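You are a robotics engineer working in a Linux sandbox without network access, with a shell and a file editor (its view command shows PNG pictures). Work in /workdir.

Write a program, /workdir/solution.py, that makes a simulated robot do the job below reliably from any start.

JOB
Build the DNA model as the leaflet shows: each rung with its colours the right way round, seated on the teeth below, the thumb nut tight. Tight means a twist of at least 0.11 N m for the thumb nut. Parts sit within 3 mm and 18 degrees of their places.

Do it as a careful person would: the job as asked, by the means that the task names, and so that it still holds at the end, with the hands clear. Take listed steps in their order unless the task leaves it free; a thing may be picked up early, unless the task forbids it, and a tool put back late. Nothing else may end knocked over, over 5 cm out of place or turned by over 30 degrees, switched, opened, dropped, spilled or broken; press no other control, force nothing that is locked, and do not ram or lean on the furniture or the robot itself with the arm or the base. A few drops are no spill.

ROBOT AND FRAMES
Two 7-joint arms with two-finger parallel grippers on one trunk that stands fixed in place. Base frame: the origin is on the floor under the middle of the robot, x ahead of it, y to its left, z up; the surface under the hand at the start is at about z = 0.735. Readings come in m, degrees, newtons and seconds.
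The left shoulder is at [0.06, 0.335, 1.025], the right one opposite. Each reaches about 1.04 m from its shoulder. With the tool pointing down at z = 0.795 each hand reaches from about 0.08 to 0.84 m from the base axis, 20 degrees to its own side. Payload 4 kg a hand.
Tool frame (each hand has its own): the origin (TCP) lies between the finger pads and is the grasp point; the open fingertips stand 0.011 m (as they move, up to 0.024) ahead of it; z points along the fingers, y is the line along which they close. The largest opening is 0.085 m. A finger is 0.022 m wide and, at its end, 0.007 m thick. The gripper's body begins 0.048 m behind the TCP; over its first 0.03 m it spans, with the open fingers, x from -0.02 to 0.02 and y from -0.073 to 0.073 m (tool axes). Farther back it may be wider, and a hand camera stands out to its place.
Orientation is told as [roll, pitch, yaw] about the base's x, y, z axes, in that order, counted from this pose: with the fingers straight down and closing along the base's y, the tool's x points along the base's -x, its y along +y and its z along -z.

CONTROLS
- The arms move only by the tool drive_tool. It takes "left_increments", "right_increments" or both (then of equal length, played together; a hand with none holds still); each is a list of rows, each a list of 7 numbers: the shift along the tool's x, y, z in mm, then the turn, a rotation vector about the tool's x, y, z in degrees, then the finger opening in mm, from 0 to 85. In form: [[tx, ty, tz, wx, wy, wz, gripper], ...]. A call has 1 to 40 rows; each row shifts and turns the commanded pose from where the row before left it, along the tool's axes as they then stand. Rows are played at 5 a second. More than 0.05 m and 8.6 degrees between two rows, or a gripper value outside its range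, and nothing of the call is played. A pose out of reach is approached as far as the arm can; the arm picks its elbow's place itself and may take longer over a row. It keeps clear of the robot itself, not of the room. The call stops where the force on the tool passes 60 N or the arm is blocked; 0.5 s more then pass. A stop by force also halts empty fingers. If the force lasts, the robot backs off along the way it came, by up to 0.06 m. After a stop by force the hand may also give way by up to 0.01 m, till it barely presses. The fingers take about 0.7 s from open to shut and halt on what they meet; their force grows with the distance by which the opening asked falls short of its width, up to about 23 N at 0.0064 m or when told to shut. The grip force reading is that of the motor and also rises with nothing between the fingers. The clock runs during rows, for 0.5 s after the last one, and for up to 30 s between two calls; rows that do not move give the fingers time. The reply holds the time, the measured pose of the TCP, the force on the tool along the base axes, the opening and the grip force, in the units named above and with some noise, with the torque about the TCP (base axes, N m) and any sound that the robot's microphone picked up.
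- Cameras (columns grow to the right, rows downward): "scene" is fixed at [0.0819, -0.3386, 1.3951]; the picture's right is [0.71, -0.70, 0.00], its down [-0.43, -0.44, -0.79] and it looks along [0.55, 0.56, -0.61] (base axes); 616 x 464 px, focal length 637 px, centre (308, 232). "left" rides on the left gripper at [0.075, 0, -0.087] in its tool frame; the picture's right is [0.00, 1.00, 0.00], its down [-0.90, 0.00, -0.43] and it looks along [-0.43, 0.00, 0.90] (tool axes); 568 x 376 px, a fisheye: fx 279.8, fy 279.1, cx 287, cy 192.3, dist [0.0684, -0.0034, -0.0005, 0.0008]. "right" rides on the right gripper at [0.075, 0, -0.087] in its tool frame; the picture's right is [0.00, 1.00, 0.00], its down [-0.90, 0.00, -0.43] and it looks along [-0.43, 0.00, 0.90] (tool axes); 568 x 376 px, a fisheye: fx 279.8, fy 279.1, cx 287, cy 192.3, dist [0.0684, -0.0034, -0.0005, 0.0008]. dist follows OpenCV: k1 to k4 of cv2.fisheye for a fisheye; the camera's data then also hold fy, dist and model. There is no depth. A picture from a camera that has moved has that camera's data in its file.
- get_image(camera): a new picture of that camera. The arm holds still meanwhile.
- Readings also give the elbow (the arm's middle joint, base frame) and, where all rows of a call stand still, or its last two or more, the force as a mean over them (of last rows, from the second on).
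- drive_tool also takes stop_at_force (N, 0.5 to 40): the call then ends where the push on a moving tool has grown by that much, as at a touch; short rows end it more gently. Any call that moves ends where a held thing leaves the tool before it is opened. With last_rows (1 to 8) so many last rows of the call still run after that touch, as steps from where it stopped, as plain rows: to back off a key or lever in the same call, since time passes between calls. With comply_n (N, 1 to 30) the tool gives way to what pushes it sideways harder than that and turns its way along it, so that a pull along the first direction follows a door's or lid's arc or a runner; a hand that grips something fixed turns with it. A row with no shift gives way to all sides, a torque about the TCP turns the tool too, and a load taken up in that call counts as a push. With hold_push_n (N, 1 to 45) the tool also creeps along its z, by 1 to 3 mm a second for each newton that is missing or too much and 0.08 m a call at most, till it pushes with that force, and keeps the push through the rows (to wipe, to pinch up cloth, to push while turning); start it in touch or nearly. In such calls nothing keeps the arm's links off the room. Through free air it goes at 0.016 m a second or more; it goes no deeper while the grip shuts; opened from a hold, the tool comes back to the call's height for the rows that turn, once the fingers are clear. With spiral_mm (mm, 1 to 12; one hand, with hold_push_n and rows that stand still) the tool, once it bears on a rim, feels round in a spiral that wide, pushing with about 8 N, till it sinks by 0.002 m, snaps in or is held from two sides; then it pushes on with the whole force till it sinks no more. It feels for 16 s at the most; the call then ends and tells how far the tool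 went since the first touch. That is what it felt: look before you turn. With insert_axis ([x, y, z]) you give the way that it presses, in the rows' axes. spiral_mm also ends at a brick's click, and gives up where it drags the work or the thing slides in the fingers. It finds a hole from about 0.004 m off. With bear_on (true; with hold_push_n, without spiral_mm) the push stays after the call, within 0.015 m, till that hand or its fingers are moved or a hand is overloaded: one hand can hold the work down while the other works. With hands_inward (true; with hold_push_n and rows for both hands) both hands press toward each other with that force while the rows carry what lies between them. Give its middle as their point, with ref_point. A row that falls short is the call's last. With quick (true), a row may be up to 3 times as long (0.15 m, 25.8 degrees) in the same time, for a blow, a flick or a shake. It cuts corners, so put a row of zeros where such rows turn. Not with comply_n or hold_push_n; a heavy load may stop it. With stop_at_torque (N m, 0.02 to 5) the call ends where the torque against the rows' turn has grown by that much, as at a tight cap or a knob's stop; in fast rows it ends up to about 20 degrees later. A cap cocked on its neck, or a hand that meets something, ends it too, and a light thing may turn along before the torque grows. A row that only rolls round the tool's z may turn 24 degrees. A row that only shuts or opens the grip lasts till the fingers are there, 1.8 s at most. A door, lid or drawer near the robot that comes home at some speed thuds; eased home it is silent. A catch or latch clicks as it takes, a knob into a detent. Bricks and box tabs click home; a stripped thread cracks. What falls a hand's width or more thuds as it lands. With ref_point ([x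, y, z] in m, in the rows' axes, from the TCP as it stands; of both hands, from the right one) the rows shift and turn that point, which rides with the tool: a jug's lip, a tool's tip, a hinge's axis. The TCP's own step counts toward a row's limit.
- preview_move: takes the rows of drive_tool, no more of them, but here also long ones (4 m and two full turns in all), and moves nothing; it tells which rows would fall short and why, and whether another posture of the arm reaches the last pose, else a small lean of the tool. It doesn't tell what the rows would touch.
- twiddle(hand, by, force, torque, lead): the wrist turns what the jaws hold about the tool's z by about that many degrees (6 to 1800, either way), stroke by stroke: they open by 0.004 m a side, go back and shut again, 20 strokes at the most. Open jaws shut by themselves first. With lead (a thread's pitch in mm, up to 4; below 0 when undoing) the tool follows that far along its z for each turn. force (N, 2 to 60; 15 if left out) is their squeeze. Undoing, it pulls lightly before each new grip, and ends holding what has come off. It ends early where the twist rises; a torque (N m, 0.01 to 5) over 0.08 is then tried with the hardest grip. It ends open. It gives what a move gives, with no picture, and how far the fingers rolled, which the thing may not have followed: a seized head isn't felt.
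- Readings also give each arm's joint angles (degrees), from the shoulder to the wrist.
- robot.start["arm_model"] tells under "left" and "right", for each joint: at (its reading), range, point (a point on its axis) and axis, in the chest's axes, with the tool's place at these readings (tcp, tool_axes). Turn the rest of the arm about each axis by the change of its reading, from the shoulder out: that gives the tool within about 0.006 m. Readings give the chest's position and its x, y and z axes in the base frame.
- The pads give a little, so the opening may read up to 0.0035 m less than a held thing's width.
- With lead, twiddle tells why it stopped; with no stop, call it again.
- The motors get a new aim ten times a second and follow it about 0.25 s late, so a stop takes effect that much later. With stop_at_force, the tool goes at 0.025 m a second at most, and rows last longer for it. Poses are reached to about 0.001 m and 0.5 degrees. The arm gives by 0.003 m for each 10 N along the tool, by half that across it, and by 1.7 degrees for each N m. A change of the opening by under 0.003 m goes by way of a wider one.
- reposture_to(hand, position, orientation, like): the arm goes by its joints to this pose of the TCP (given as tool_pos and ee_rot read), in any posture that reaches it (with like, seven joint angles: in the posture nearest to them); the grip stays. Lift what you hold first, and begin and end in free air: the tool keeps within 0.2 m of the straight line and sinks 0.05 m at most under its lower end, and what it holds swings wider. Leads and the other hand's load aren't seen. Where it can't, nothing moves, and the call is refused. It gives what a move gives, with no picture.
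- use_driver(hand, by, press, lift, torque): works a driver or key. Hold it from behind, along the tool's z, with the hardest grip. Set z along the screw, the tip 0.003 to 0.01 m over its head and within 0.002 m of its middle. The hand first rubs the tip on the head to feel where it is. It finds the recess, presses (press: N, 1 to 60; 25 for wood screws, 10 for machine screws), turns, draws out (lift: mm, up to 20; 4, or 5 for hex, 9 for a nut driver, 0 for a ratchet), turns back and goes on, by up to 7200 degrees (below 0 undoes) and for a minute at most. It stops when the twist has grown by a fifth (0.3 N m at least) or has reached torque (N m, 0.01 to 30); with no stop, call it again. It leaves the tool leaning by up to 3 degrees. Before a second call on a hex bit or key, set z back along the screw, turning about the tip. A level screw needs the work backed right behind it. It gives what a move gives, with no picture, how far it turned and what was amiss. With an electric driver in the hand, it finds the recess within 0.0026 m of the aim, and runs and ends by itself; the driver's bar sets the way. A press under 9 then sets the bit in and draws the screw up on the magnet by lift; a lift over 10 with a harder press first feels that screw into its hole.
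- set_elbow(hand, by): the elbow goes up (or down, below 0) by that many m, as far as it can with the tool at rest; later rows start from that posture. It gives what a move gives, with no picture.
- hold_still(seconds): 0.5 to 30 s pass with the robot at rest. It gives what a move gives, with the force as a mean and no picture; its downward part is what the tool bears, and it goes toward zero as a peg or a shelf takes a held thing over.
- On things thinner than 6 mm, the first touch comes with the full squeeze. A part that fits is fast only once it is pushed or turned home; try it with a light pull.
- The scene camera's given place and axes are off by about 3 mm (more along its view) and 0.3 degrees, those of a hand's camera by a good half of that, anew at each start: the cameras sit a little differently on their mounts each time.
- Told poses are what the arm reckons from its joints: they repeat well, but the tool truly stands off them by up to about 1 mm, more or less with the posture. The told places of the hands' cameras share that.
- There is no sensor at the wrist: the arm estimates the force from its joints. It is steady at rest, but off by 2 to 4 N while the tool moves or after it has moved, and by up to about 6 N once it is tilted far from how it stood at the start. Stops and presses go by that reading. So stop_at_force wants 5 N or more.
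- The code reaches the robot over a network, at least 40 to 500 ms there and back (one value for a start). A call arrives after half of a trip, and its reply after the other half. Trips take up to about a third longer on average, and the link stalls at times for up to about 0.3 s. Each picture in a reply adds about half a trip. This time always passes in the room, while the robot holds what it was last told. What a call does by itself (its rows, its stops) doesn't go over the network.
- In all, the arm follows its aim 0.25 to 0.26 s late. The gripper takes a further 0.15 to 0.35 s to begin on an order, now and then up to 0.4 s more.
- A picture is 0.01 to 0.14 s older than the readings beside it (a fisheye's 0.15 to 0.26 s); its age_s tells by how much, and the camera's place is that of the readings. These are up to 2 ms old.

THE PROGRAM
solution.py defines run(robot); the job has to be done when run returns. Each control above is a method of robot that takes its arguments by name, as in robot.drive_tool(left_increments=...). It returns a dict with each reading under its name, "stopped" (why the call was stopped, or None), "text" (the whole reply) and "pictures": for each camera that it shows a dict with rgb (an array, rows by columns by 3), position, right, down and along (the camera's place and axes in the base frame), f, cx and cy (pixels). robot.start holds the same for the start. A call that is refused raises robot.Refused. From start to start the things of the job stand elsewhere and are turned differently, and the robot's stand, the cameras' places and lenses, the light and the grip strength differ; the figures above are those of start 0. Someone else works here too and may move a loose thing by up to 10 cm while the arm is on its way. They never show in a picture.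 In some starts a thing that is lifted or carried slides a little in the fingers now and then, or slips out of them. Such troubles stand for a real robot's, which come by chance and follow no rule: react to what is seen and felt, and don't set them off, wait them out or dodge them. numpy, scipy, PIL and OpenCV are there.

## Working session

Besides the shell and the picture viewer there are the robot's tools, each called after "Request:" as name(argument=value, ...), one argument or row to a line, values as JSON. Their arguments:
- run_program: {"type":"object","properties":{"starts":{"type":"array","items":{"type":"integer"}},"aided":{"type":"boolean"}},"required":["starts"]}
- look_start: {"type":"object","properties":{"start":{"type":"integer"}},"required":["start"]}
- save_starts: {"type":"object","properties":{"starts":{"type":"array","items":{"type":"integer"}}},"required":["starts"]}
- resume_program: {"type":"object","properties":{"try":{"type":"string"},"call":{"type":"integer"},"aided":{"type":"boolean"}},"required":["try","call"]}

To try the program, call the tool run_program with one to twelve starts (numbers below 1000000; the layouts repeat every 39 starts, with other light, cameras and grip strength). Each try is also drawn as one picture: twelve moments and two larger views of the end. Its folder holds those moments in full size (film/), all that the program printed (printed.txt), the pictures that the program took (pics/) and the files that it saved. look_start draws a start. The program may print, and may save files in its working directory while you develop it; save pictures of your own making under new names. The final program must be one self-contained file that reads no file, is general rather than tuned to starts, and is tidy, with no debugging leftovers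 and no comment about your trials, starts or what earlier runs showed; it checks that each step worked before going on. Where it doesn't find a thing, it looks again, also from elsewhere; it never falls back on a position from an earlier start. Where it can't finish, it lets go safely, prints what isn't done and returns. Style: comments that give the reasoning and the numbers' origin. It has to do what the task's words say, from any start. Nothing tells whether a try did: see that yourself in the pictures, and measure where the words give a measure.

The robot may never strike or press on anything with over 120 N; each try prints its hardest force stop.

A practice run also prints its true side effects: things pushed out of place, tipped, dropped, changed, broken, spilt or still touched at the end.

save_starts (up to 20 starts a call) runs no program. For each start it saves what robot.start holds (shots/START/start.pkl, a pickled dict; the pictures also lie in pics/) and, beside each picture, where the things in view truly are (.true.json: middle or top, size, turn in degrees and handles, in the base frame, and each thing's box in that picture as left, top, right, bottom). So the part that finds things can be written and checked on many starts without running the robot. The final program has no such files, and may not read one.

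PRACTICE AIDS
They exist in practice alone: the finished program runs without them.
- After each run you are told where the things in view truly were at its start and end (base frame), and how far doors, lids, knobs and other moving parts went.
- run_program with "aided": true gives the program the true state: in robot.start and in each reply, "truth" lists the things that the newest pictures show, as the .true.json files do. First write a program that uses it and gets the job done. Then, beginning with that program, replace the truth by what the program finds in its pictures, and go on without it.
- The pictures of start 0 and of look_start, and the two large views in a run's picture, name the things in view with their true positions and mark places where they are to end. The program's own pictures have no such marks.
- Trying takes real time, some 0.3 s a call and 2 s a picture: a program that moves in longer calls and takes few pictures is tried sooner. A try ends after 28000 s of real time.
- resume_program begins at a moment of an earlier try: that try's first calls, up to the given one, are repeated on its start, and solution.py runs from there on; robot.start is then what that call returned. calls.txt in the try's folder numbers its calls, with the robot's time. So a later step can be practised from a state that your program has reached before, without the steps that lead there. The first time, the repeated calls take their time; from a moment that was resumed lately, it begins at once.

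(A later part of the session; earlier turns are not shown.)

```bash
cd /workdir && cat src/a_geom.py src/b_models.py src/c_view.py
```

```text
from collections import namedtuple
from contextlib import suppress
from copy import copy
from functools import lru_cache
from itertools import product

import cv2
import numpy as np
from scipy.ndimage import gaussian_filter, gaussian_filter1d
from scipy.spatial import ConvexHull
from scipy.spatial.transform import Rotation

# ---------------------------------------------------------------- geometry
# Lengths are in metres and angles in degrees.

X, Y, UP = np.eye(3)


def unit(v):
    return v / (np.linalg.norm(v, axis=-1, keepdims=True) + 1e-12)


def wrap(angle, period=360.0):
    return (angle + period / 2) % period - period / 2


def turn(axis, angle):
    return Rotation.from_rotvec(np.radians(angle) * axis).as_matrix()


def bearing(v):
    return np.degrees(np.arctan2(v[1], v[0]))


def angle_between(a, b):
    return np.degrees(np.arccos(np.clip(unit(a) @ unit(b), -1, 1)))


class Pose:
    """A frame: its origin p and its axes, the columns of R."""

    def __init__(self, p=(0, 0, 0), R=np.eye(3)):
        self.p, self.R = np.array(p, float), np.array(R, float)

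    def __matmul__(self, other):
        return Pose(self.apply(other.p), self.R @ other.R)

    def apply(self, points):
        return np.asarray(points) @ self.R.T + self.p

    def inverse(self):
        return Pose(-self.p @ self.R, self.R.T)

    def shifted(self, by):
        return Pose(self.p + by, self.R)

    def at_height(self, z):
        return Pose([self.p[0], self.p[1], z], self.R)

    @property
    def heading(self):
        return bearing(self.R[:, 0])

    @property
    def tilt(self):
        return angle_between(self.R[:, 2], UP)


def level(p, heading=0.0):
    return Pose(p, turn(UP, heading))


# A model is a list of convex parts: the hull of some corners, or a ball of
# that radius round one corner. A part hides those of its own or a lower
# layer. One with no colour only hides; its own outline is not looked for.
Part = namedtuple("Part", "corners colour layer radius", defaults=(0, 0.0))


def box(x, y, z):
    return np.array(list(product(x, y, z)), float)


def disc(radius, *heights, sides=48):
    a = np.linspace(0, 2 * np.pi, sides, endpoint=False)
    return np.vstack([np.c_[radius * np.cos(a), radius * np.sin(a), np.full(sides, z)] for z in heights])


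def placed(parts, pose, **changes):
    return [part._replace(corners=pose.apply(part.corners), **changes) for part in parts]


def surface(parts, spacing=0.003):
    """Points spread over the parts' faces."""
    points = []
    for part in parts:
        corners = part.corners + part.radius * unit(box(*[np.linspace(-1, 1, 4)] * 3)) if part.radius else part.corners
        for a, b, c in corners[ConvexHull(corners, qhull_options="QJ").simplices]:
            ticks = np.linspace(0, 1, int(np.linalg.norm([b - a, c - a, c - b], axis=1).max() / spacing) + 2)
            u, v = [t.reshape(-1, 1) for t in np.meshgrid(ticks, ticks)]
            points.append(a + u * (b - a + v * (c - b)))
    points = np.vstack(points)
    return points[np.unique(np.round(points / spacing), axis=0, return_index=True)[1]]


def frame_along(direction):
    """Axes whose z is the given direction."""
    z = unit(direction)
    x = unit(np.cross(z, np.eye(3)[np.argmin(np.abs(z))]))
    return np.c_[x, np.cross(z, x), z]


def silhouette(part, eye):
    """The part's outline from the eye: its edges' starts, ends and outward normals."""
    corners = part.corners
    ray = corners.mean(0) - eye
    axes = frame_along(ray)
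    if part.radius:
        s = min(part.radius / np.linalg.norm(ray), 0.9)
        corners = eye + ray * (1 - s * s) + disc(part.radius * np.sqrt(1 - s * s), 0) @ axes.T
    local = (corners - eye) @ axes
    flat = 1000 * local[:, :2] / np.maximum(local[:, 2:], 1e-3)
    starts = corners[cv2.convexHull(flat.astype(np.float32), returnPoints=False)[:, 0]]
    ends = np.roll(starts, -1, 0)
    normals = unit(np.cross(starts - eye, ends - eye))
    return starts, ends, -normals * np.sign(normals @ ray)[:, None]


def along_edges(starts, ends, spacing):
    """Evenly spread points on a closed chain of edges, and the edge that each lies on."""
    lengths = np.linalg.norm(ends - starts, axis=1)
    total = np.cumsum(lengths)
    s = np.linspace(0, total[-1], int(np.clip(total[-1] / spacing, 12, 240)), endpoint=False)
    edge = np.searchsorted(total, s, side="right")
    share = (total[edge] - s) / lengths[edge]
    return ends[edge] + (starts - ends)[edge] * share[:, None], edge


def outline(parts, eye, pixel):
    """Yields the unhidden outline of each coloured part: colour, points, normals."""
    cones = [silhouette(part, eye) for part in parts]
    for i, (part, (starts, ends, normals)) in enumerate(zip(parts, cones)):
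        if part.colour is None:
            continue
        points, edge = along_edges(starts, ends, 3 * pixel * np.linalg.norm(starts - eye, axis=1).min())
        rays = unit(points - eye)
        free = np.ones(len(points), bool)
        for j, other in enumerate(parts):
            if j != i and other.layer >= part.layer:
                free &= (rays @ cones[j][2].T).max(1) > 1.5 * pixel
        if free.any():
            yield part.colour, points[free], normals[edge[free]]


# ---------------------------------------------------------------- the things

TABLE = 0.735
BALL_AT, BALL_R = 0.042, 0.0091
HUB_R, HUB_UNDER, HUB_OVER = 0.011, 0.0095, 0.0055
PARTNER = dict(red="green", green="red", yellow="blue", blue="yellow")


TWIST = 34.3
PITCH = HUB_UNDER + HUB_OVER
BASE_R, BASE_H, SEAT_H, ROD_R, ROD_H = 0.065, 0.019, 0.032, 0.0039, 0.2135
NUT_R, NUT_H = 0.0145, 0.0144
TEETH = Part(box((-0.0105, 0.0105), (-0.003, 0.003), (HUB_OVER, 0.0095)) @ turn(UP, 90 + TWIST).T, None)


def rung_parts(colour):
    """A rung about its middle, with that colour's end on +x and its teeth on +z."""
    parts = [Part(disc(HUB_R, -HUB_UNDER, HUB_OVER), "white"), TEETH]
    for side, paint in ((1, colour), (-1, PARTNER[colour])):
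        parts.append(Part(np.array([side * BALL_AT * X]), paint, radius=BALL_R))
        parts.append(Part(box((side * 0.009, side * 0.036), (-0.0055, 0.0055), (-0.0042, 0.0042)), paint))
    return parts


def rod_part(start, layer):
    return Part(np.vstack([disc(ROD_R, start, ROD_H - 0.001), disc(ROD_R - 0.001, ROD_H)]), "any", layer)


STAND_PARTS = [Part(np.vstack([disc(BASE_R - 0.0003, 0, BASE_H - 0.0035), disc(BASE_R - 0.0038, BASE_H)]), "black", -3),
               Part(box((-0.0285, 0.0285), (-0.0484, -0.0236), [BASE_H]), "white", -2),
               Part(disc(HUB_R, BASE_H, SEAT_H), "white", -1)]
NUT_PARTS = [Part(disc(NUT_R, -NUT_H / 2, NUT_H / 2), "black")]

SEQUENCE = ("red", "yellow", "green", "blue", "blue", "red", "yellow", "green", "green", "yellow", "red")


def seat(step):
    """Where the rung of that step belongs on the stand; its +x end has the leaflet's colour."""
    return level([0, 0, SEAT_H + step * PITCH + HUB_UNDER], step * TWIST)


def model_parts(built):
    """The stand with so many rungs on it."""
    parts = STAND_PARTS + [rod_part(SEAT_H + built * PITCH, built)]
    for step in range(built):
        parts += placed(rung_parts(SEQUENCE[step]), seat(step), layer=step)
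    return parts


@lru_cache(None)
def model_points(built):
    return surface(model_parts(built), 0.006)


BOARD_HALF, BOARD_H = 0.115, 0.008
PEGS = box((-0.062, 0.062), (-0.085, 0, 0.085), [0])
BOARD_POINTS = np.vstack([box(*[np.linspace(-BOARD_HALF, BOARD_HALF, 58)] * 2, [BOARD_H])] + [
    peg + surface([Part(disc(0.007, BOARD_H, 0.016, sides=12), None), Part(disc(0.003, 0.016, 0.025, sides=8), None)])
    for peg in PEGS])
RUNG_POINTS, NUT_POINTS = surface(rung_parts("red")), surface(NUT_PARTS)

CAMERA = Pose([0.075, 0, -0.087], turn(Y, -25.47) @ turn(UP, 90))


def tip_ahead(opening):
    """The fingers swing on links: their tips stand 0.024 ahead of the TCP shut, 0.011 open."""
    return np.interp(opening, (0.0, 0.022, 0.04, 0.06, 0.085), (0.0243, 0.024, 0.0225, 0.0192, 0.011))


def pad_parts(opening):
    """The two pads as the hand's camera sees them, with their rounded corners."""
    faces, tip = opening / 2 + np.array([0.0004, 0.007]), tip_ahead(opening) + 0.0008
    return [Part(np.vstack([box((-0.011, 0.011), side * faces, (tip - 0.0375, tip - 0.0032)),
                            box((-0.0078, 0.0078), side * faces, [tip])]), "black") for side in (1, -1)]


def jaw_parts(opening):
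    """The pads, fingers, links and palm in the tool's frame."""
    w, tip = opening / 2, tip_ahead(opening)
    knuckle = np.interp(opening, (0.02, 0.085), (0.066, 0.075))
    finger = np.vstack([box((-0.0075, 0.0075), (w + 0.007, w + 0.008), [tip - 0.001]),
                        box((-0.0085, 0.0085), (w + 0.007, w + 0.015), (tip - 0.016, tip - 0.04))])
    link = np.vstack([box((-0.0185, 0.0185), (w + 0.001, w + 0.014), (tip - 0.04, tip - 0.05)),
                      box((-0.0195, 0.0195), (0.005, 0.025), [-0.075])])
    lever = np.vstack([box((-0.012, 0.012), (w + 0.005, w + 0.034), (tip - 0.046, tip - 0.056)),
                       box((-0.012, 0.012), (knuckle - 0.015, knuckle), (-0.068, -0.09))])
    shapes = [corners * (1, side, 1) for corners in (finger, link, lever) for side in (1, -1)]
    shapes.append(box((-0.016, 0.016), (-0.03, 0.03), (-0.098, -0.05)))
    return [Part(corners, None) for corners in shapes + [pad.corners for pad in pad_parts(opening)]]


# Behind the jaws: the camera on its bracket, a box opposite it, a second housing, and the wrist.
WRIST_SHAPES = [np.vstack([box((0.065, 0.097), (-0.016, 0.016), (-0.116, -0.082)), box([0.04], (-0.01, 0.01), [-0.12])]),
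                box((-0.056, -0.03), (-0.02, 0.02), (-0.12, -0.081)),
                box((0, 0.08), (-0.048, 0.048), (-0.175, -0.133)),
                box((-0.02, 0.02), (-0.043, 0.043), (-0.1, -0.07)),
                disc(0.043, -0.098, -0.2, sides=8),
                disc(0.055, -0.2, -0.37, sides=8)]


@lru_cache(None)
def hand_hulls(opening):
    return [ConvexHull(corners) for corners in [part.corners for part in jaw_parts(opening)] + WRIST_SHAPES]


def clearance(tools, opening, obstacles, enough=0.03):
    """The least gap between the hand, at any of these poses, and the obstacles; counted up to enough."""
    gap = enough
    for tool in tools:
        local = tool.inverse().apply(obstacles)
        local = local[np.abs(local[:, 1]) < 0.08 + enough]
        local = local[(np.abs(local[:, 0] - 0.02) < 0.08 + enough) & (local[:, 2] < 0.025 + enough)]
        for hull in hand_hulls(opening):
            near = local[((local > hull.min_bound - gap) & (local < hull.max_bound + gap)).all(1)]
            if len(near):
                gap = min(gap, (near @ hull.equations[:, :3].T + hull.equations[:, 3]).max(1).min())
    return gap


def lowest_point(tool, opening):
    return min(tool.apply(hull.points)[:, 2].min() for hull in hand_hulls(opening))


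# ---------------------------------------------------------------- pictures

# Shares of red and blue in a pixel, after the picture has been divided by the
# colour of the table's wood; that takes out the lamp and the camera's cast.
HUES = dict(red=(0.60, 0.205), green=(0.18, 0.31), blue=(0.13, 0.62), yellow=(0.47, 0.11),
            white=(0.30, 0.37), board=(0.263, 0.415), wood=(0.335, 0.33))


def likeness(rgb, colour):
    """How well pixels fit a named colour, from 0 to 1."""
    light = rgb.mean(-1)
    if colour == "any":
        return np.ones_like(light)
    hue = rgb[..., ::2] / (3 * light[..., None] + 1e-3)
    off = hue - np.float32(HUES["white"])
    if colour == "black":
        return np.clip((0.72 - light) / 0.25, 0, 1) * np.clip((0.14 - np.linalg.norm(off, axis=-1)) / 0.04, 0, 1)
    if colour in ("white", "board", "wood"):
        width = 0.055 if colour == "white" else 0.025
        miss = np.linalg.norm(hue - np.float32(HUES[colour]), axis=-1) / width
        return np.exp(-miss ** 4) * np.clip((light - (0.4 if colour != "board" else 0.2)) / 0.15, 0, 1)
    # Gloss and blur move a paint's hue along the line towards white.
    line = np.float32(HUES[colour]) - np.float32(HUES["white"])
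    depth = off @ line / (line @ line)
    aside = np.linalg.norm(off - depth[..., None] * line, axis=-1)
    return np.clip((depth - 0.35) / 0.3, 0, 1) * np.exp(-(aside / 0.06) ** 4) * np.clip(light / 0.06 - 1, 0, 1)


class View:
    """A fisheye picture of a hand's camera, with the hand itself masked out."""

    def __init__(self, picture, opening, mount_error=(0, 0, 0), wood=(1, 1, 1)):
        self.lens = picture
        u, _, vt = np.linalg.svd(np.array([picture["right"], picture["down"], picture["along"]]))
        self.axes = u @ vt
        self.tool = tool = Pose(picture["position"], self.axes.T) @ CAMERA.inverse()
        self.eye = np.array(picture["position"]) + tool.R @ mount_error
        self.pixel = 1 / picture["f"]
        self.rgb = np.asarray(picture["rgb"], np.float32) / np.float32(wood)
        self.clear = np.ones(self.rgb.shape[:2], np.uint8)
        self.clear[[0, 1, -2, -1]] = self.clear[:, [0, 1, -2, -1]] = 0
        if opening is not None:
            self.hide(placed(jaw_parts(opening), tool))

    def riding(self):
        """The same picture placed in the tool's frame, for what the hand holds."""
        view = copy(self)
        view.eye, view.axes = self.tool.inverse().apply(self.eye), self.axes @ self.tool.R
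        return view

    def hide(self, parts):
        for part in parts:
            starts, ends, _ = silhouette(part, self.eye)
            points = along_edges(starts, ends, 0.001)[0]
            cv2.fillPoly(self.clear, [np.round(self.project(points)).astype(np.int32)], 0)

    def project(self, points):
        lens = self.lens
        q = (points - self.eye) @ self.axes.T
        r = np.hypot(q[..., 0], q[..., 1]) + 1e-12
        t = np.minimum(np.arctan2(r, q[..., 2]), 1.5)
        scale = t * np.polyval([*lens["dist"][::-1], 1], t * t) / r
        return np.stack([lens["cx"] + lens["f"] * scale * q[..., 0],
                         lens["cy"] + lens["fy"] * scale * q[..., 1]], -1).astype(np.float32)

    def sample(self, points):
        """Colours at a 2-D array of points, and which of them the camera can see."""
        uv = self.project(points)
        return (cv2.remap(self.rgb, uv, None, cv2.INTER_LINEAR),
                cv2.remap(self.clear, uv, None, cv2.INTER_NEAREST) > 0)


def find_edges(view, colour, points, normals, reach):
    """Where that colour ends along each normal: offsets in pixels, and how clear each edge is.

    Points that the camera cannot see get a clearness of -1.
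    """
    steps = np.arange(-reach - 3, reach + 3.1, 0.5)
    size = view.pixel * np.linalg.norm(points - view.eye, axis=1)
    rgb, seen = view.sample(points[:, None] + (normals * size[:, None])[:, None] * steps[:, None])
    slope = np.linalg.norm(gaussian_filter1d(rgb, 1.5, axis=1, order=1), axis=-1)
    like = likeness(rgb, colour)
    # Columns 6..-6 are the places searched; the colour is judged 2.5 pixels to either side.
    here, before, after = slope[:, 6:-6], slope[:, 5:-7], slope[:, 7:-5]
    score = like[:, 1:-11] * here / (here + 0.03) * (here >= before) * (here > after)
    if colour != "any":
        score *= 1 - 0.8 * like[:, 11:-1]
    score *= seen[:, 1:-11] & seen[:, 11:-1]
    best = np.argmax(score / (1 + 0.5 * (steps[6:-6] / reach) ** 2), axis=1)
    at = np.arange(len(points)), best
    peak = 0.25 * (after[at] - before[at]) / np.maximum(2 * here[at] - before[at] - after[at], 1e-6)
    middle = len(steps) // 2
    visible = seen[:, middle - 5] & seen[:, middle + 5]
    return steps[6:-6][best] + np.clip(peak, -0.25, 0.25), np.where(visible, score[at], -1.0)


def fit(views, parts, pose, freedom, others=(), reaches=(10, 7, 4, 3, 2, 2)):
    """Moves a model till its outline lies on the edges in all views.

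    freedom tells how far it may be off: three shifts and three turns in its
    own axes. others are parts in the base frame that can hide it. Returns the
    pose and the share of the outline that was found where it should be.
    """
    prior = 1 / np.maximum(np.r_[freedom[:3], np.radians(freedom[3:])], 1e-7) ** 2
    moved = np.zeros(6)
    for reach in reaches:
        rows, offsets, clear = [], [], []
        for view in views:
            for colour, points, normals in outline(placed(parts, pose) + list(others), view.eye, view.pixel):
                offset, clearness = find_edges(view, colour, points, normals, reach)
                size = view.pixel * np.linalg.norm(points - view.eye, axis=1, keepdims=True)
                row = np.c_[normals @ pose.R, np.cross(points - pose.p, normals) @ pose.R] / size
                keep = clearness >= 0
                rows.append(row[keep])
                offsets.append(offset[keep])
                clear.append(clearness[keep])
        if sum(map(len, rows)) < 15:
            return pose, 0.0
        rows, offsets, clear = np.vstack(rows), np.concatenate(offsets), np.concatenate(clear)
        step = np.zeros(6)
        for spread in np.geomspace(reach, max(0.5, reach / 6), 5):
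            # Neighbouring points share their errors, so each counts for only a quarter.
            weight = 0.25 * clear / (1 + ((offsets - rows @ step) / spread) ** 2) ** 2
            step = np.linalg.solve(rows.T @ (rows * weight[:, None]) + np.diag(prior),
                                   rows.T @ (weight * offsets) - prior * moved)
        pose = pose @ Pose(step[:3], Rotation.from_rotvec(step[3:]).as_matrix())
        moved += step
    return pose, float(np.mean((np.abs(offsets - rows @ step) < 1.2) & (clear > 0.1)))


def mount_error(picture, opening, wood):
    """How far the camera sits off its told place, from where it sees its own pads."""
    parts = pad_parts(opening) + jaw_parts(opening)[:-2]
    view = View(picture, None, wood=wood)
    pads, _ = fit([view], parts, view.tool, (0.003, 0.003, 0.003, 0, 0, 0))
    return (view.tool.p - pads.p) @ view.tool.R
```

```bash
cd /workdir && cat src/d_scene.py
```

```text
# ---------------------------------------------------------------- finding things

CELL = 0.002


class Thing(namedtuple("Thing", "name pose roll", defaults=(0,))):
    """The nut, or a rung named for the colour at its +x end. It is rolled about its pose's x axis."""

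    @property
    def parts(self):
        return placed(NUT_PARTS if self.name == "nut" else rung_parts(self.name), Pose(R=turn(X, self.roll)))

    @property
    def points(self):
        return self.pose.apply((NUT_POINTS if self.name == "nut" else RUNG_POINTS) @ turn(X, self.roll).T)

    @property
    def upright(self):
        return abs(self.roll) <= 10 and self.pose.tilt < 7


class Plan:
    """The table from straight above, merged from several views."""

    def __init__(self, views, x=(0.16, 0.96), y=(-0.56, 0.80)):
        self.views = views
        self.xy = np.stack(np.meshgrid(np.arange(*x, CELL), np.arange(*y, CELL), indexing="ij"), -1)

    def maps(self, z, *colours):
        """How well each cell at that height fits each colour; near, steep views count most."""
        points = np.dstack([self.xy, np.full(self.xy.shape[:2], z)])
        sums, total = 0.0, 1e-6
        for view in self.views:
            rgb, seen = view.sample(points)
            weight = seen * ((view.eye[2] - z) / np.linalg.norm(points - view.eye, axis=-1)) ** 8
            sums = sums + weight * np.array([likeness(rgb, colour) for colour in colours])
            total = total + weight
        return np.float32(sums / total)

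    def cell(self, point):
        return tuple(np.clip(np.round((point[:2] - self.xy[0, 0]) / CELL).astype(int), 0,
                             np.array(self.xy.shape[:2]) - 1))

    def best(self, score):
        at = np.unravel_index(np.argmax(score), score.shape)
        return at, self.xy[at]

    def near(self, point, radius):
        return np.linalg.norm(self.xy - point[:2], axis=-1) < radius


def round_kernel(radius):
    n = 2 * int(round(radius / CELL)) + 1
    return cv2.getStructuringElement(cv2.MORPH_ELLIPSE, (n, n))


def disc_mean(image, radius, inner=0.0):
    r = np.arange(-int(radius / CELL), int(radius / CELL) + 1) * CELL
    distance = np.hypot(*np.meshgrid(r, r))
    kernel = np.float32((distance <= radius) & (distance >= inner))
    return cv2.filter2D(image, -1, kernel / kernel.sum())


def offset(image, by):
    """The map's values that far from each cell."""
    return cv2.warpAffine(image, np.float32([[1, 0, -by[1] / CELL], [0, 1, -by[0] / CELL]]), image.shape[::-1])


def nearest_views(views, point, count):
    def rank(view):
        seen = view.sample(point + disc(0.035, 0, sides=12)[None])[1].mean()
        return np.linalg.norm(view.eye - point) / (seen + 0.01)
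    return sorted(views, key=rank)[:count]


def rung_guesses(plan, z):
    """Yields colour and pose wherever two partner colours flank a white hub."""
    red, green, yellow, blue, white = plan.maps(z, "red", "green", "yellow", "blue", "white")
    hub = np.minimum(disc_mean(white, 0.008) / 0.4, 1)
    for colour, pair in (("red", (red, green)), ("yellow", (yellow, blue))):
        # Taking off the colour's share round about keeps wide things, like cloth, out.
        bars = [np.maximum(disc_mean(m, 0.004) - disc_mean(m, 0.018, 0.013), 0) for m in pair]
        best, heading = np.zeros_like(hub), np.zeros_like(hub)
        for angle in range(0, 360, 6):
            way = turn(UP, angle)[:, 0]
            ends = [sum(offset(m, side * s * way) for s in (0.018, 0.03, 0.044)) / 3
                    for m, side in zip(bars, (1, -1))]
            score = np.sqrt(ends[0] * ends[1]) * (0.3 + 0.7 * hub)
            heading[score > best] = angle
            best = np.maximum(best, score)
        while best.max() > 0.2:
            at, xy = plan.best(best)
            yield colour, level([*xy, z], heading[at])
            best[plan.near(xy, 0.015)] = 0


def coincide(a, b, eye):
    """Whether two rungs would lie on each other in a picture from the eye."""
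    axis = np.linspace(-BALL_AT, BALL_AT, 15)[:, None] * X
    gaps = np.linalg.norm(unit(a.apply(axis) - eye)[:, None] - unit(b.apply(axis) - eye), axis=-1)
    return np.mean(gaps.min(1) * np.linalg.norm(a.p - eye) < 0.008) > 0.3


def find_rungs(plan, heights):
    """All loose rungs near these heights. Where two guesses share their pixels, the better fit stands."""
    fits = []
    for z in heights:
        for colour, pose in rung_guesses(plan, z):
            views, parts = nearest_views(plan.views, pose.p, 3), rung_parts(colour)
            pose, found = fit(views, parts, pose, (0.01, 0.01, 0.015, 0, 12, 5), reaches=(10, 7, 7, 5, 4, 3, 2, 2))
            if pose.p[2] < TABLE + HUB_UNDER:
                pose, found = fit(views, parts, pose.at_height(TABLE + HUB_UNDER), (0.01, 0.01, 0.001, 0, 3, 5))
            if found > 0.45 and pose.p[2] < TABLE + 0.07:
                # Most rungs lie low, so height counts against a guess.
                fits.append((found - 3 * max(pose.p[2] - 0.762, 0), Thing(colour, pose), views))
    rungs = []
    for _, rung, views in sorted(fits, key=lambda entry: -entry[0]):
        if not any(other.name == rung.name and coincide(rung.pose, other.pose, view.eye)
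                   for other in rungs for view in views):
            rungs.append(rung)
    return rungs


class HubModel:
    """A rung's hub in half-millimetre voxels, to tell how the rung is rolled about its bar.

    The bar and the balls look alike at any roll. The hub does not: it has
    tapered teeth on top, a notch below, and a dark bore.
    """

    STEP, HALF = 0.0005, 34

    def __init__(self):
        self.ticks = np.arange(-self.HALF, self.HALF + 1) * self.STEP
        x, y, z = np.meshgrid(self.ticks, self.ticks, self.ticks, indexing="ij")
        r = np.hypot(x, y)
        along, across, _ = np.moveaxis(np.stack([x, y, z], -1) @ turn(UP, 90 + TWIST), -1, 0)
        notch = (z < 0.0038 - HUB_UNDER) & (np.abs(x) < 0.0039 - 0.5 * (z + HUB_UNDER))
        body = (r < HUB_R) & (z > -HUB_UNDER) & (z < HUB_OVER) & ~notch
        teeth = ((np.abs(along) < 0.0118) & (z >= HUB_OVER) & (z < 0.0095)
                 & (np.abs(across) < 0.0035 - 0.5 * (z - HUB_OVER)))
        bar = (np.abs(y) < 0.0055) & (np.abs(z) < 0.0042) & (r >= HUB_R)
        self.kind = ((body | teeth) & (r > 0.0043)) + 2 * (bar & (x > 0)) + 3 * (bar & (x < 0))
        solid = np.float32(self.kind > 0)
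        self.normal = -unit(np.stack(np.gradient(gaussian_filter(solid, 1.0)), -1))
        self.shut_in = gaussian_filter(solid, 6.0) * (1 + 2 * (r < 0.005))

    def misfit(self, view, pose):
        """What is left of the picture round the hub once the best lighting of the model is taken off."""
        grid = np.stack(np.meshgrid(self.ticks[2:-2:2], self.ticks[2:-2:2]), -1)
        ray = unit(pose.p - view.eye)
        side = unit(np.cross(ray, pose.R[:, 0]))
        plane = grid @ np.array([np.cross(side, ray), side])
        rgb, seen = view.sample(pose.p + plane)
        cells = np.round((plane[:, :, None] + self.ticks[:, None] * ray) @ pose.R / self.STEP).astype(int)
        cells = np.moveaxis(np.clip(cells + self.HALF, 0, 2 * self.HALF), -1, 0)
        first = np.argmax(self.kind[tuple(cells)] > 0, axis=-1)
        hit = tuple(np.take_along_axis(c, first[..., None], -1)[..., 0] for c in cells)
        kind, normal = self.kind[hit], self.normal[hit] @ pose.R.T
        light = np.dstack([np.ones(kind.shape), normal, np.abs(normal[..., 2]), self.shut_in[hit]])
        ground = np.dstack([np.ones(kind.shape), 100 * grid, (100 * grid) ** 2])
        terms = np.dstack([(kind == 0)[..., None] * ground, (kind == 1)[..., None] * light,
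                           (kind == 2)[..., None] * light[..., :1], (kind == 3)[..., None] * light[..., :1]])
        use = seen & (np.linalg.norm(grid, axis=-1) < 0.0155)
        if use.sum() < 200:
            return 0.0
        terms, rgb = gaussian_filter(terms, (0.7, 0.7, 0))[use], rgb[use]
        rest = rgb - terms @ np.linalg.lstsq(terms, rgb, rcond=None)[0]
        # Hue varies less than light does, so it counts threefold.
        light_off = rest.mean(-1, keepdims=True)
        return float(np.log(np.mean(np.linalg.norm(np.c_[light_off, 3 * (rest - light_off)], axis=-1))))

    def roll(self, views, rung):
        """The angle about its bar by which the rung is off the given pose."""
        parts = [part if part.radius else part._replace(colour=None) for part in rung_parts(rung.name)]
        poses = [fit([view], parts, rung.pose, (0.001, 0.001, 0.001, 0, 1, 1), reaches=(3, 2))[0] for view in views]
        return min(range(-180, 180, 10), key=lambda angle: sum(
            self.misfit(view, pose @ Pose(R=turn(X, angle))) for view, pose in zip(views, poses)))


def fit_nut(views, middle):
    """The nut lying flat or, only where that fits clearly better, standing on its rim."""
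    fits = []
    for heading, roll in [(0, 0)] + [(heading, 90) for heading in range(-180, 0, 30)]:
        nut = Thing("nut", level(middle, heading), roll)
        pose, found = fit(views, nut.parts, nut.pose, (0.005, 0.005, 0.006, *((0, 0, 15) if roll else (10, 10, 0))))
        fits.append((nut._replace(pose=pose), found - 0.1 * bool(roll)))
    return max(fits, key=lambda pair: pair[1])


def find_nut(plan):
    """The nut is the one black spot of its size."""
    guesses = []
    for z in (0.746, 0.754, 0.762):
        black, board = plan.maps(z, "black", "board")
        black = np.maximum(black - board, 0)
        score = disc_mean(black, 0.012) - disc_mean(black, 0.032, 0.023)
        for _ in range(3):
            at, xy = plan.best(score)
            guesses.append((score[at], level([*xy, z])))
            score[plan.near(xy, 0.02)] = 0
    for score, pose in sorted(guesses, key=lambda guess: -guess[0]):
        if score > 0.35:
            nut, found = fit_nut(nearest_views(plan.views, pose.p, 3), pose.p)
            if found > 0.5 and TABLE < nut.pose.p[2] < TABLE + 0.06:
                return [nut]
    return []


def find_stand(plan, built):
    """The stand is a black disc; the white label on it tells how it is turned."""
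    black, white = plan.maps(TABLE + BASE_H, "black", "white")
    score = disc_mean(black, 0.06, 0.048) - disc_mean(black, 0.085, 0.075)
    label = box(np.linspace(-0.026, 0.026, 14), np.linspace(-0.046, -0.026, 6), [0])
    parts = model_parts(built)
    for _ in range(3):
        _, xy = plan.best(score)
        score[plan.near(xy, 0.05)] = 0
        views = nearest_views(plan.views, np.array([*xy, TABLE]), 4)
        poses = [level([*xy, TABLE], angle) for angle in range(0, 360, 4)]
        poses.sort(key=lambda pose: -sum(white[plan.cell(p)] for p in pose.apply(label)))
        best, most = None, 0.5
        # A tall helix can hide the label, so less likely headings are tried as well.
        while poses and most < 0.7:
            pose, found = fit(views, parts, poses[0], (0.005, 0.005, 0.001, 0.3, 0.3, 5))
            poses = [other for other in poses if abs(wrap(other.heading - poses[0].heading)) > 14]
            if found > most:
                best, most = pose, found
        if best is not None:
            return level([*best.p[:2], TABLE], best.heading)
    return None


def regions(mask, smallest):
    """Yields each connected region of at least that area."""
    count, labels, stats, _ = cv2.connectedComponentsWithStats(np.uint8(mask))
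    for i in range(1, count):
        if stats[i, cv2.CC_STAT_AREA] * CELL ** 2 > smallest:
            yield labels == i


def opened(mask, radius):
    return cv2.morphologyEx(np.uint8(mask), cv2.MORPH_OPEN, round_kernel(radius)) > 0


def find_boards(plan):
    """The poses of the grey boards, turned so that their pegs stand at PEGS."""
    board, = plan.maps(TABLE + BOARD_H, "board")
    for region in regions(opened(board > 0.4, 0.004), 0.02):
        middle, _, angle = cv2.minAreaRect(np.float32(1000 * plan.xy[region]))
        poses = [level([middle[0] / 1000, middle[1] / 1000, TABLE], angle + quarter) for quarter in (0, 90)]
        yield min(poses, key=lambda pose: sum(board[plan.cell(p)] for p in pose.apply(PEGS)))


class Scene:
    """What a survey shows: the parts, the points to keep clear of, and the free table."""

    def __init__(self, views, built, heights):
        self.plan = plan = Plan(views)
        self.built = built
        self.stand = find_stand(plan, built)
        if self.stand is None:
            return
        # A fallen rung may lie on the base, so the base is only hidden for the search for the nut.
        for view in views:
            view.hide(placed(model_parts(built)[2:], self.stand))
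        rungs = find_rungs(plan, heights)
        for view in views:
            view.hide(placed(STAND_PARTS, self.stand))
        self.boards = boards = list(find_boards(plan))
        self.things = [self.resting(thing) for thing in rungs + find_nut(plan)
                       if np.linalg.norm((thing.pose.p - self.stand.p)[:2]) > 0.018]
        wood, white, anything = plan.maps(TABLE, "wood", "white", "any")
        self.front = plan.xy[np.argmax(np.mean(wood > 0.35, axis=1) > 0.4), 0, 0]
        # Cells that the model hides in every view count as bare, but only next to it.
        bare = (wood > 0.35) | ((anything < 0.5) & plan.near(self.stand.p, 0.15))
        known = plan.near(self.stand.p, BASE_R + 0.02)
        for pose in boards:
            known |= np.abs((plan.xy - pose.p[:2]) @ pose.R[:2, :2]).max(-1) < BOARD_HALF + 0.012
        for thing in self.things:
            known |= plan.near(thing.pose.p, 0.075)
        free = ~opened(~bare, 0.003) & ~plan.near(self.stand.p, BASE_R + 0.01)
        self.room = cv2.distanceTransform(np.uint8(np.pad(free, 1)), cv2.DIST_L2, 5)[1:-1, 1:-1] * CELL
        self.fixed = np.vstack([pose.apply(BOARD_POINTS) for pose in boards] + [
            self.clutter(opened(~bare & ~known & (anything > 0.5), 0.008)),
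            self.leaflet(opened((white > 0.6) & ~bare, 0.004))])

    def resting(self, thing):
        """The thing, raised where its measured height would sink it into the table or a board."""
        points = thing.points
        floor = np.full(len(points), TABLE)
        for pose in self.boards:
            floor[np.abs(pose.inverse().apply(points)[:, :2]).max(1) < BOARD_HALF - 0.005] += BOARD_H
        return thing._replace(pose=thing.pose.shifted(max(0, (floor - points[:, 2]).max() - 0.0005) * UP))

    def clutter(self, mask):
        """Unknown things are taken to be as high as the folded clothes, 45 mm."""
        xy = self.plan.xy[::3, ::3][mask[::3, ::3]]
        return np.vstack([np.c_[xy, np.full(len(xy), TABLE + h)] for h in (0.015, 0.03, 0.045)])

    def leaflet(self, white):
        """The leaflet rises from the near edge of its white sheet, 0.265 high and leaning back by 29 degrees."""
        points = [np.zeros((0, 3))]
        for region in regions(white & self.plan.near(np.array([0.95, 0.15]), 0.42), 0.01):
            columns = np.flatnonzero(region.any(0))[::3]
            foot = np.c_[self.plan.xy[region.argmax(0)[columns], columns], np.full(len(columns), TABLE)]
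            points += [foot + h * np.array([0.55, 0, 1]) for h in np.arange(0, 0.266, 0.006)]
        return np.vstack(points)

    def obstacles(self, but=None, stand=True):
        """Points on everything but the thing that is to be touched."""
        clouds = [self.fixed] + [thing.points for thing in self.things if thing is not but]
        return np.vstack(clouds + [self.stand.apply(model_points(self.built))] * stand)
```

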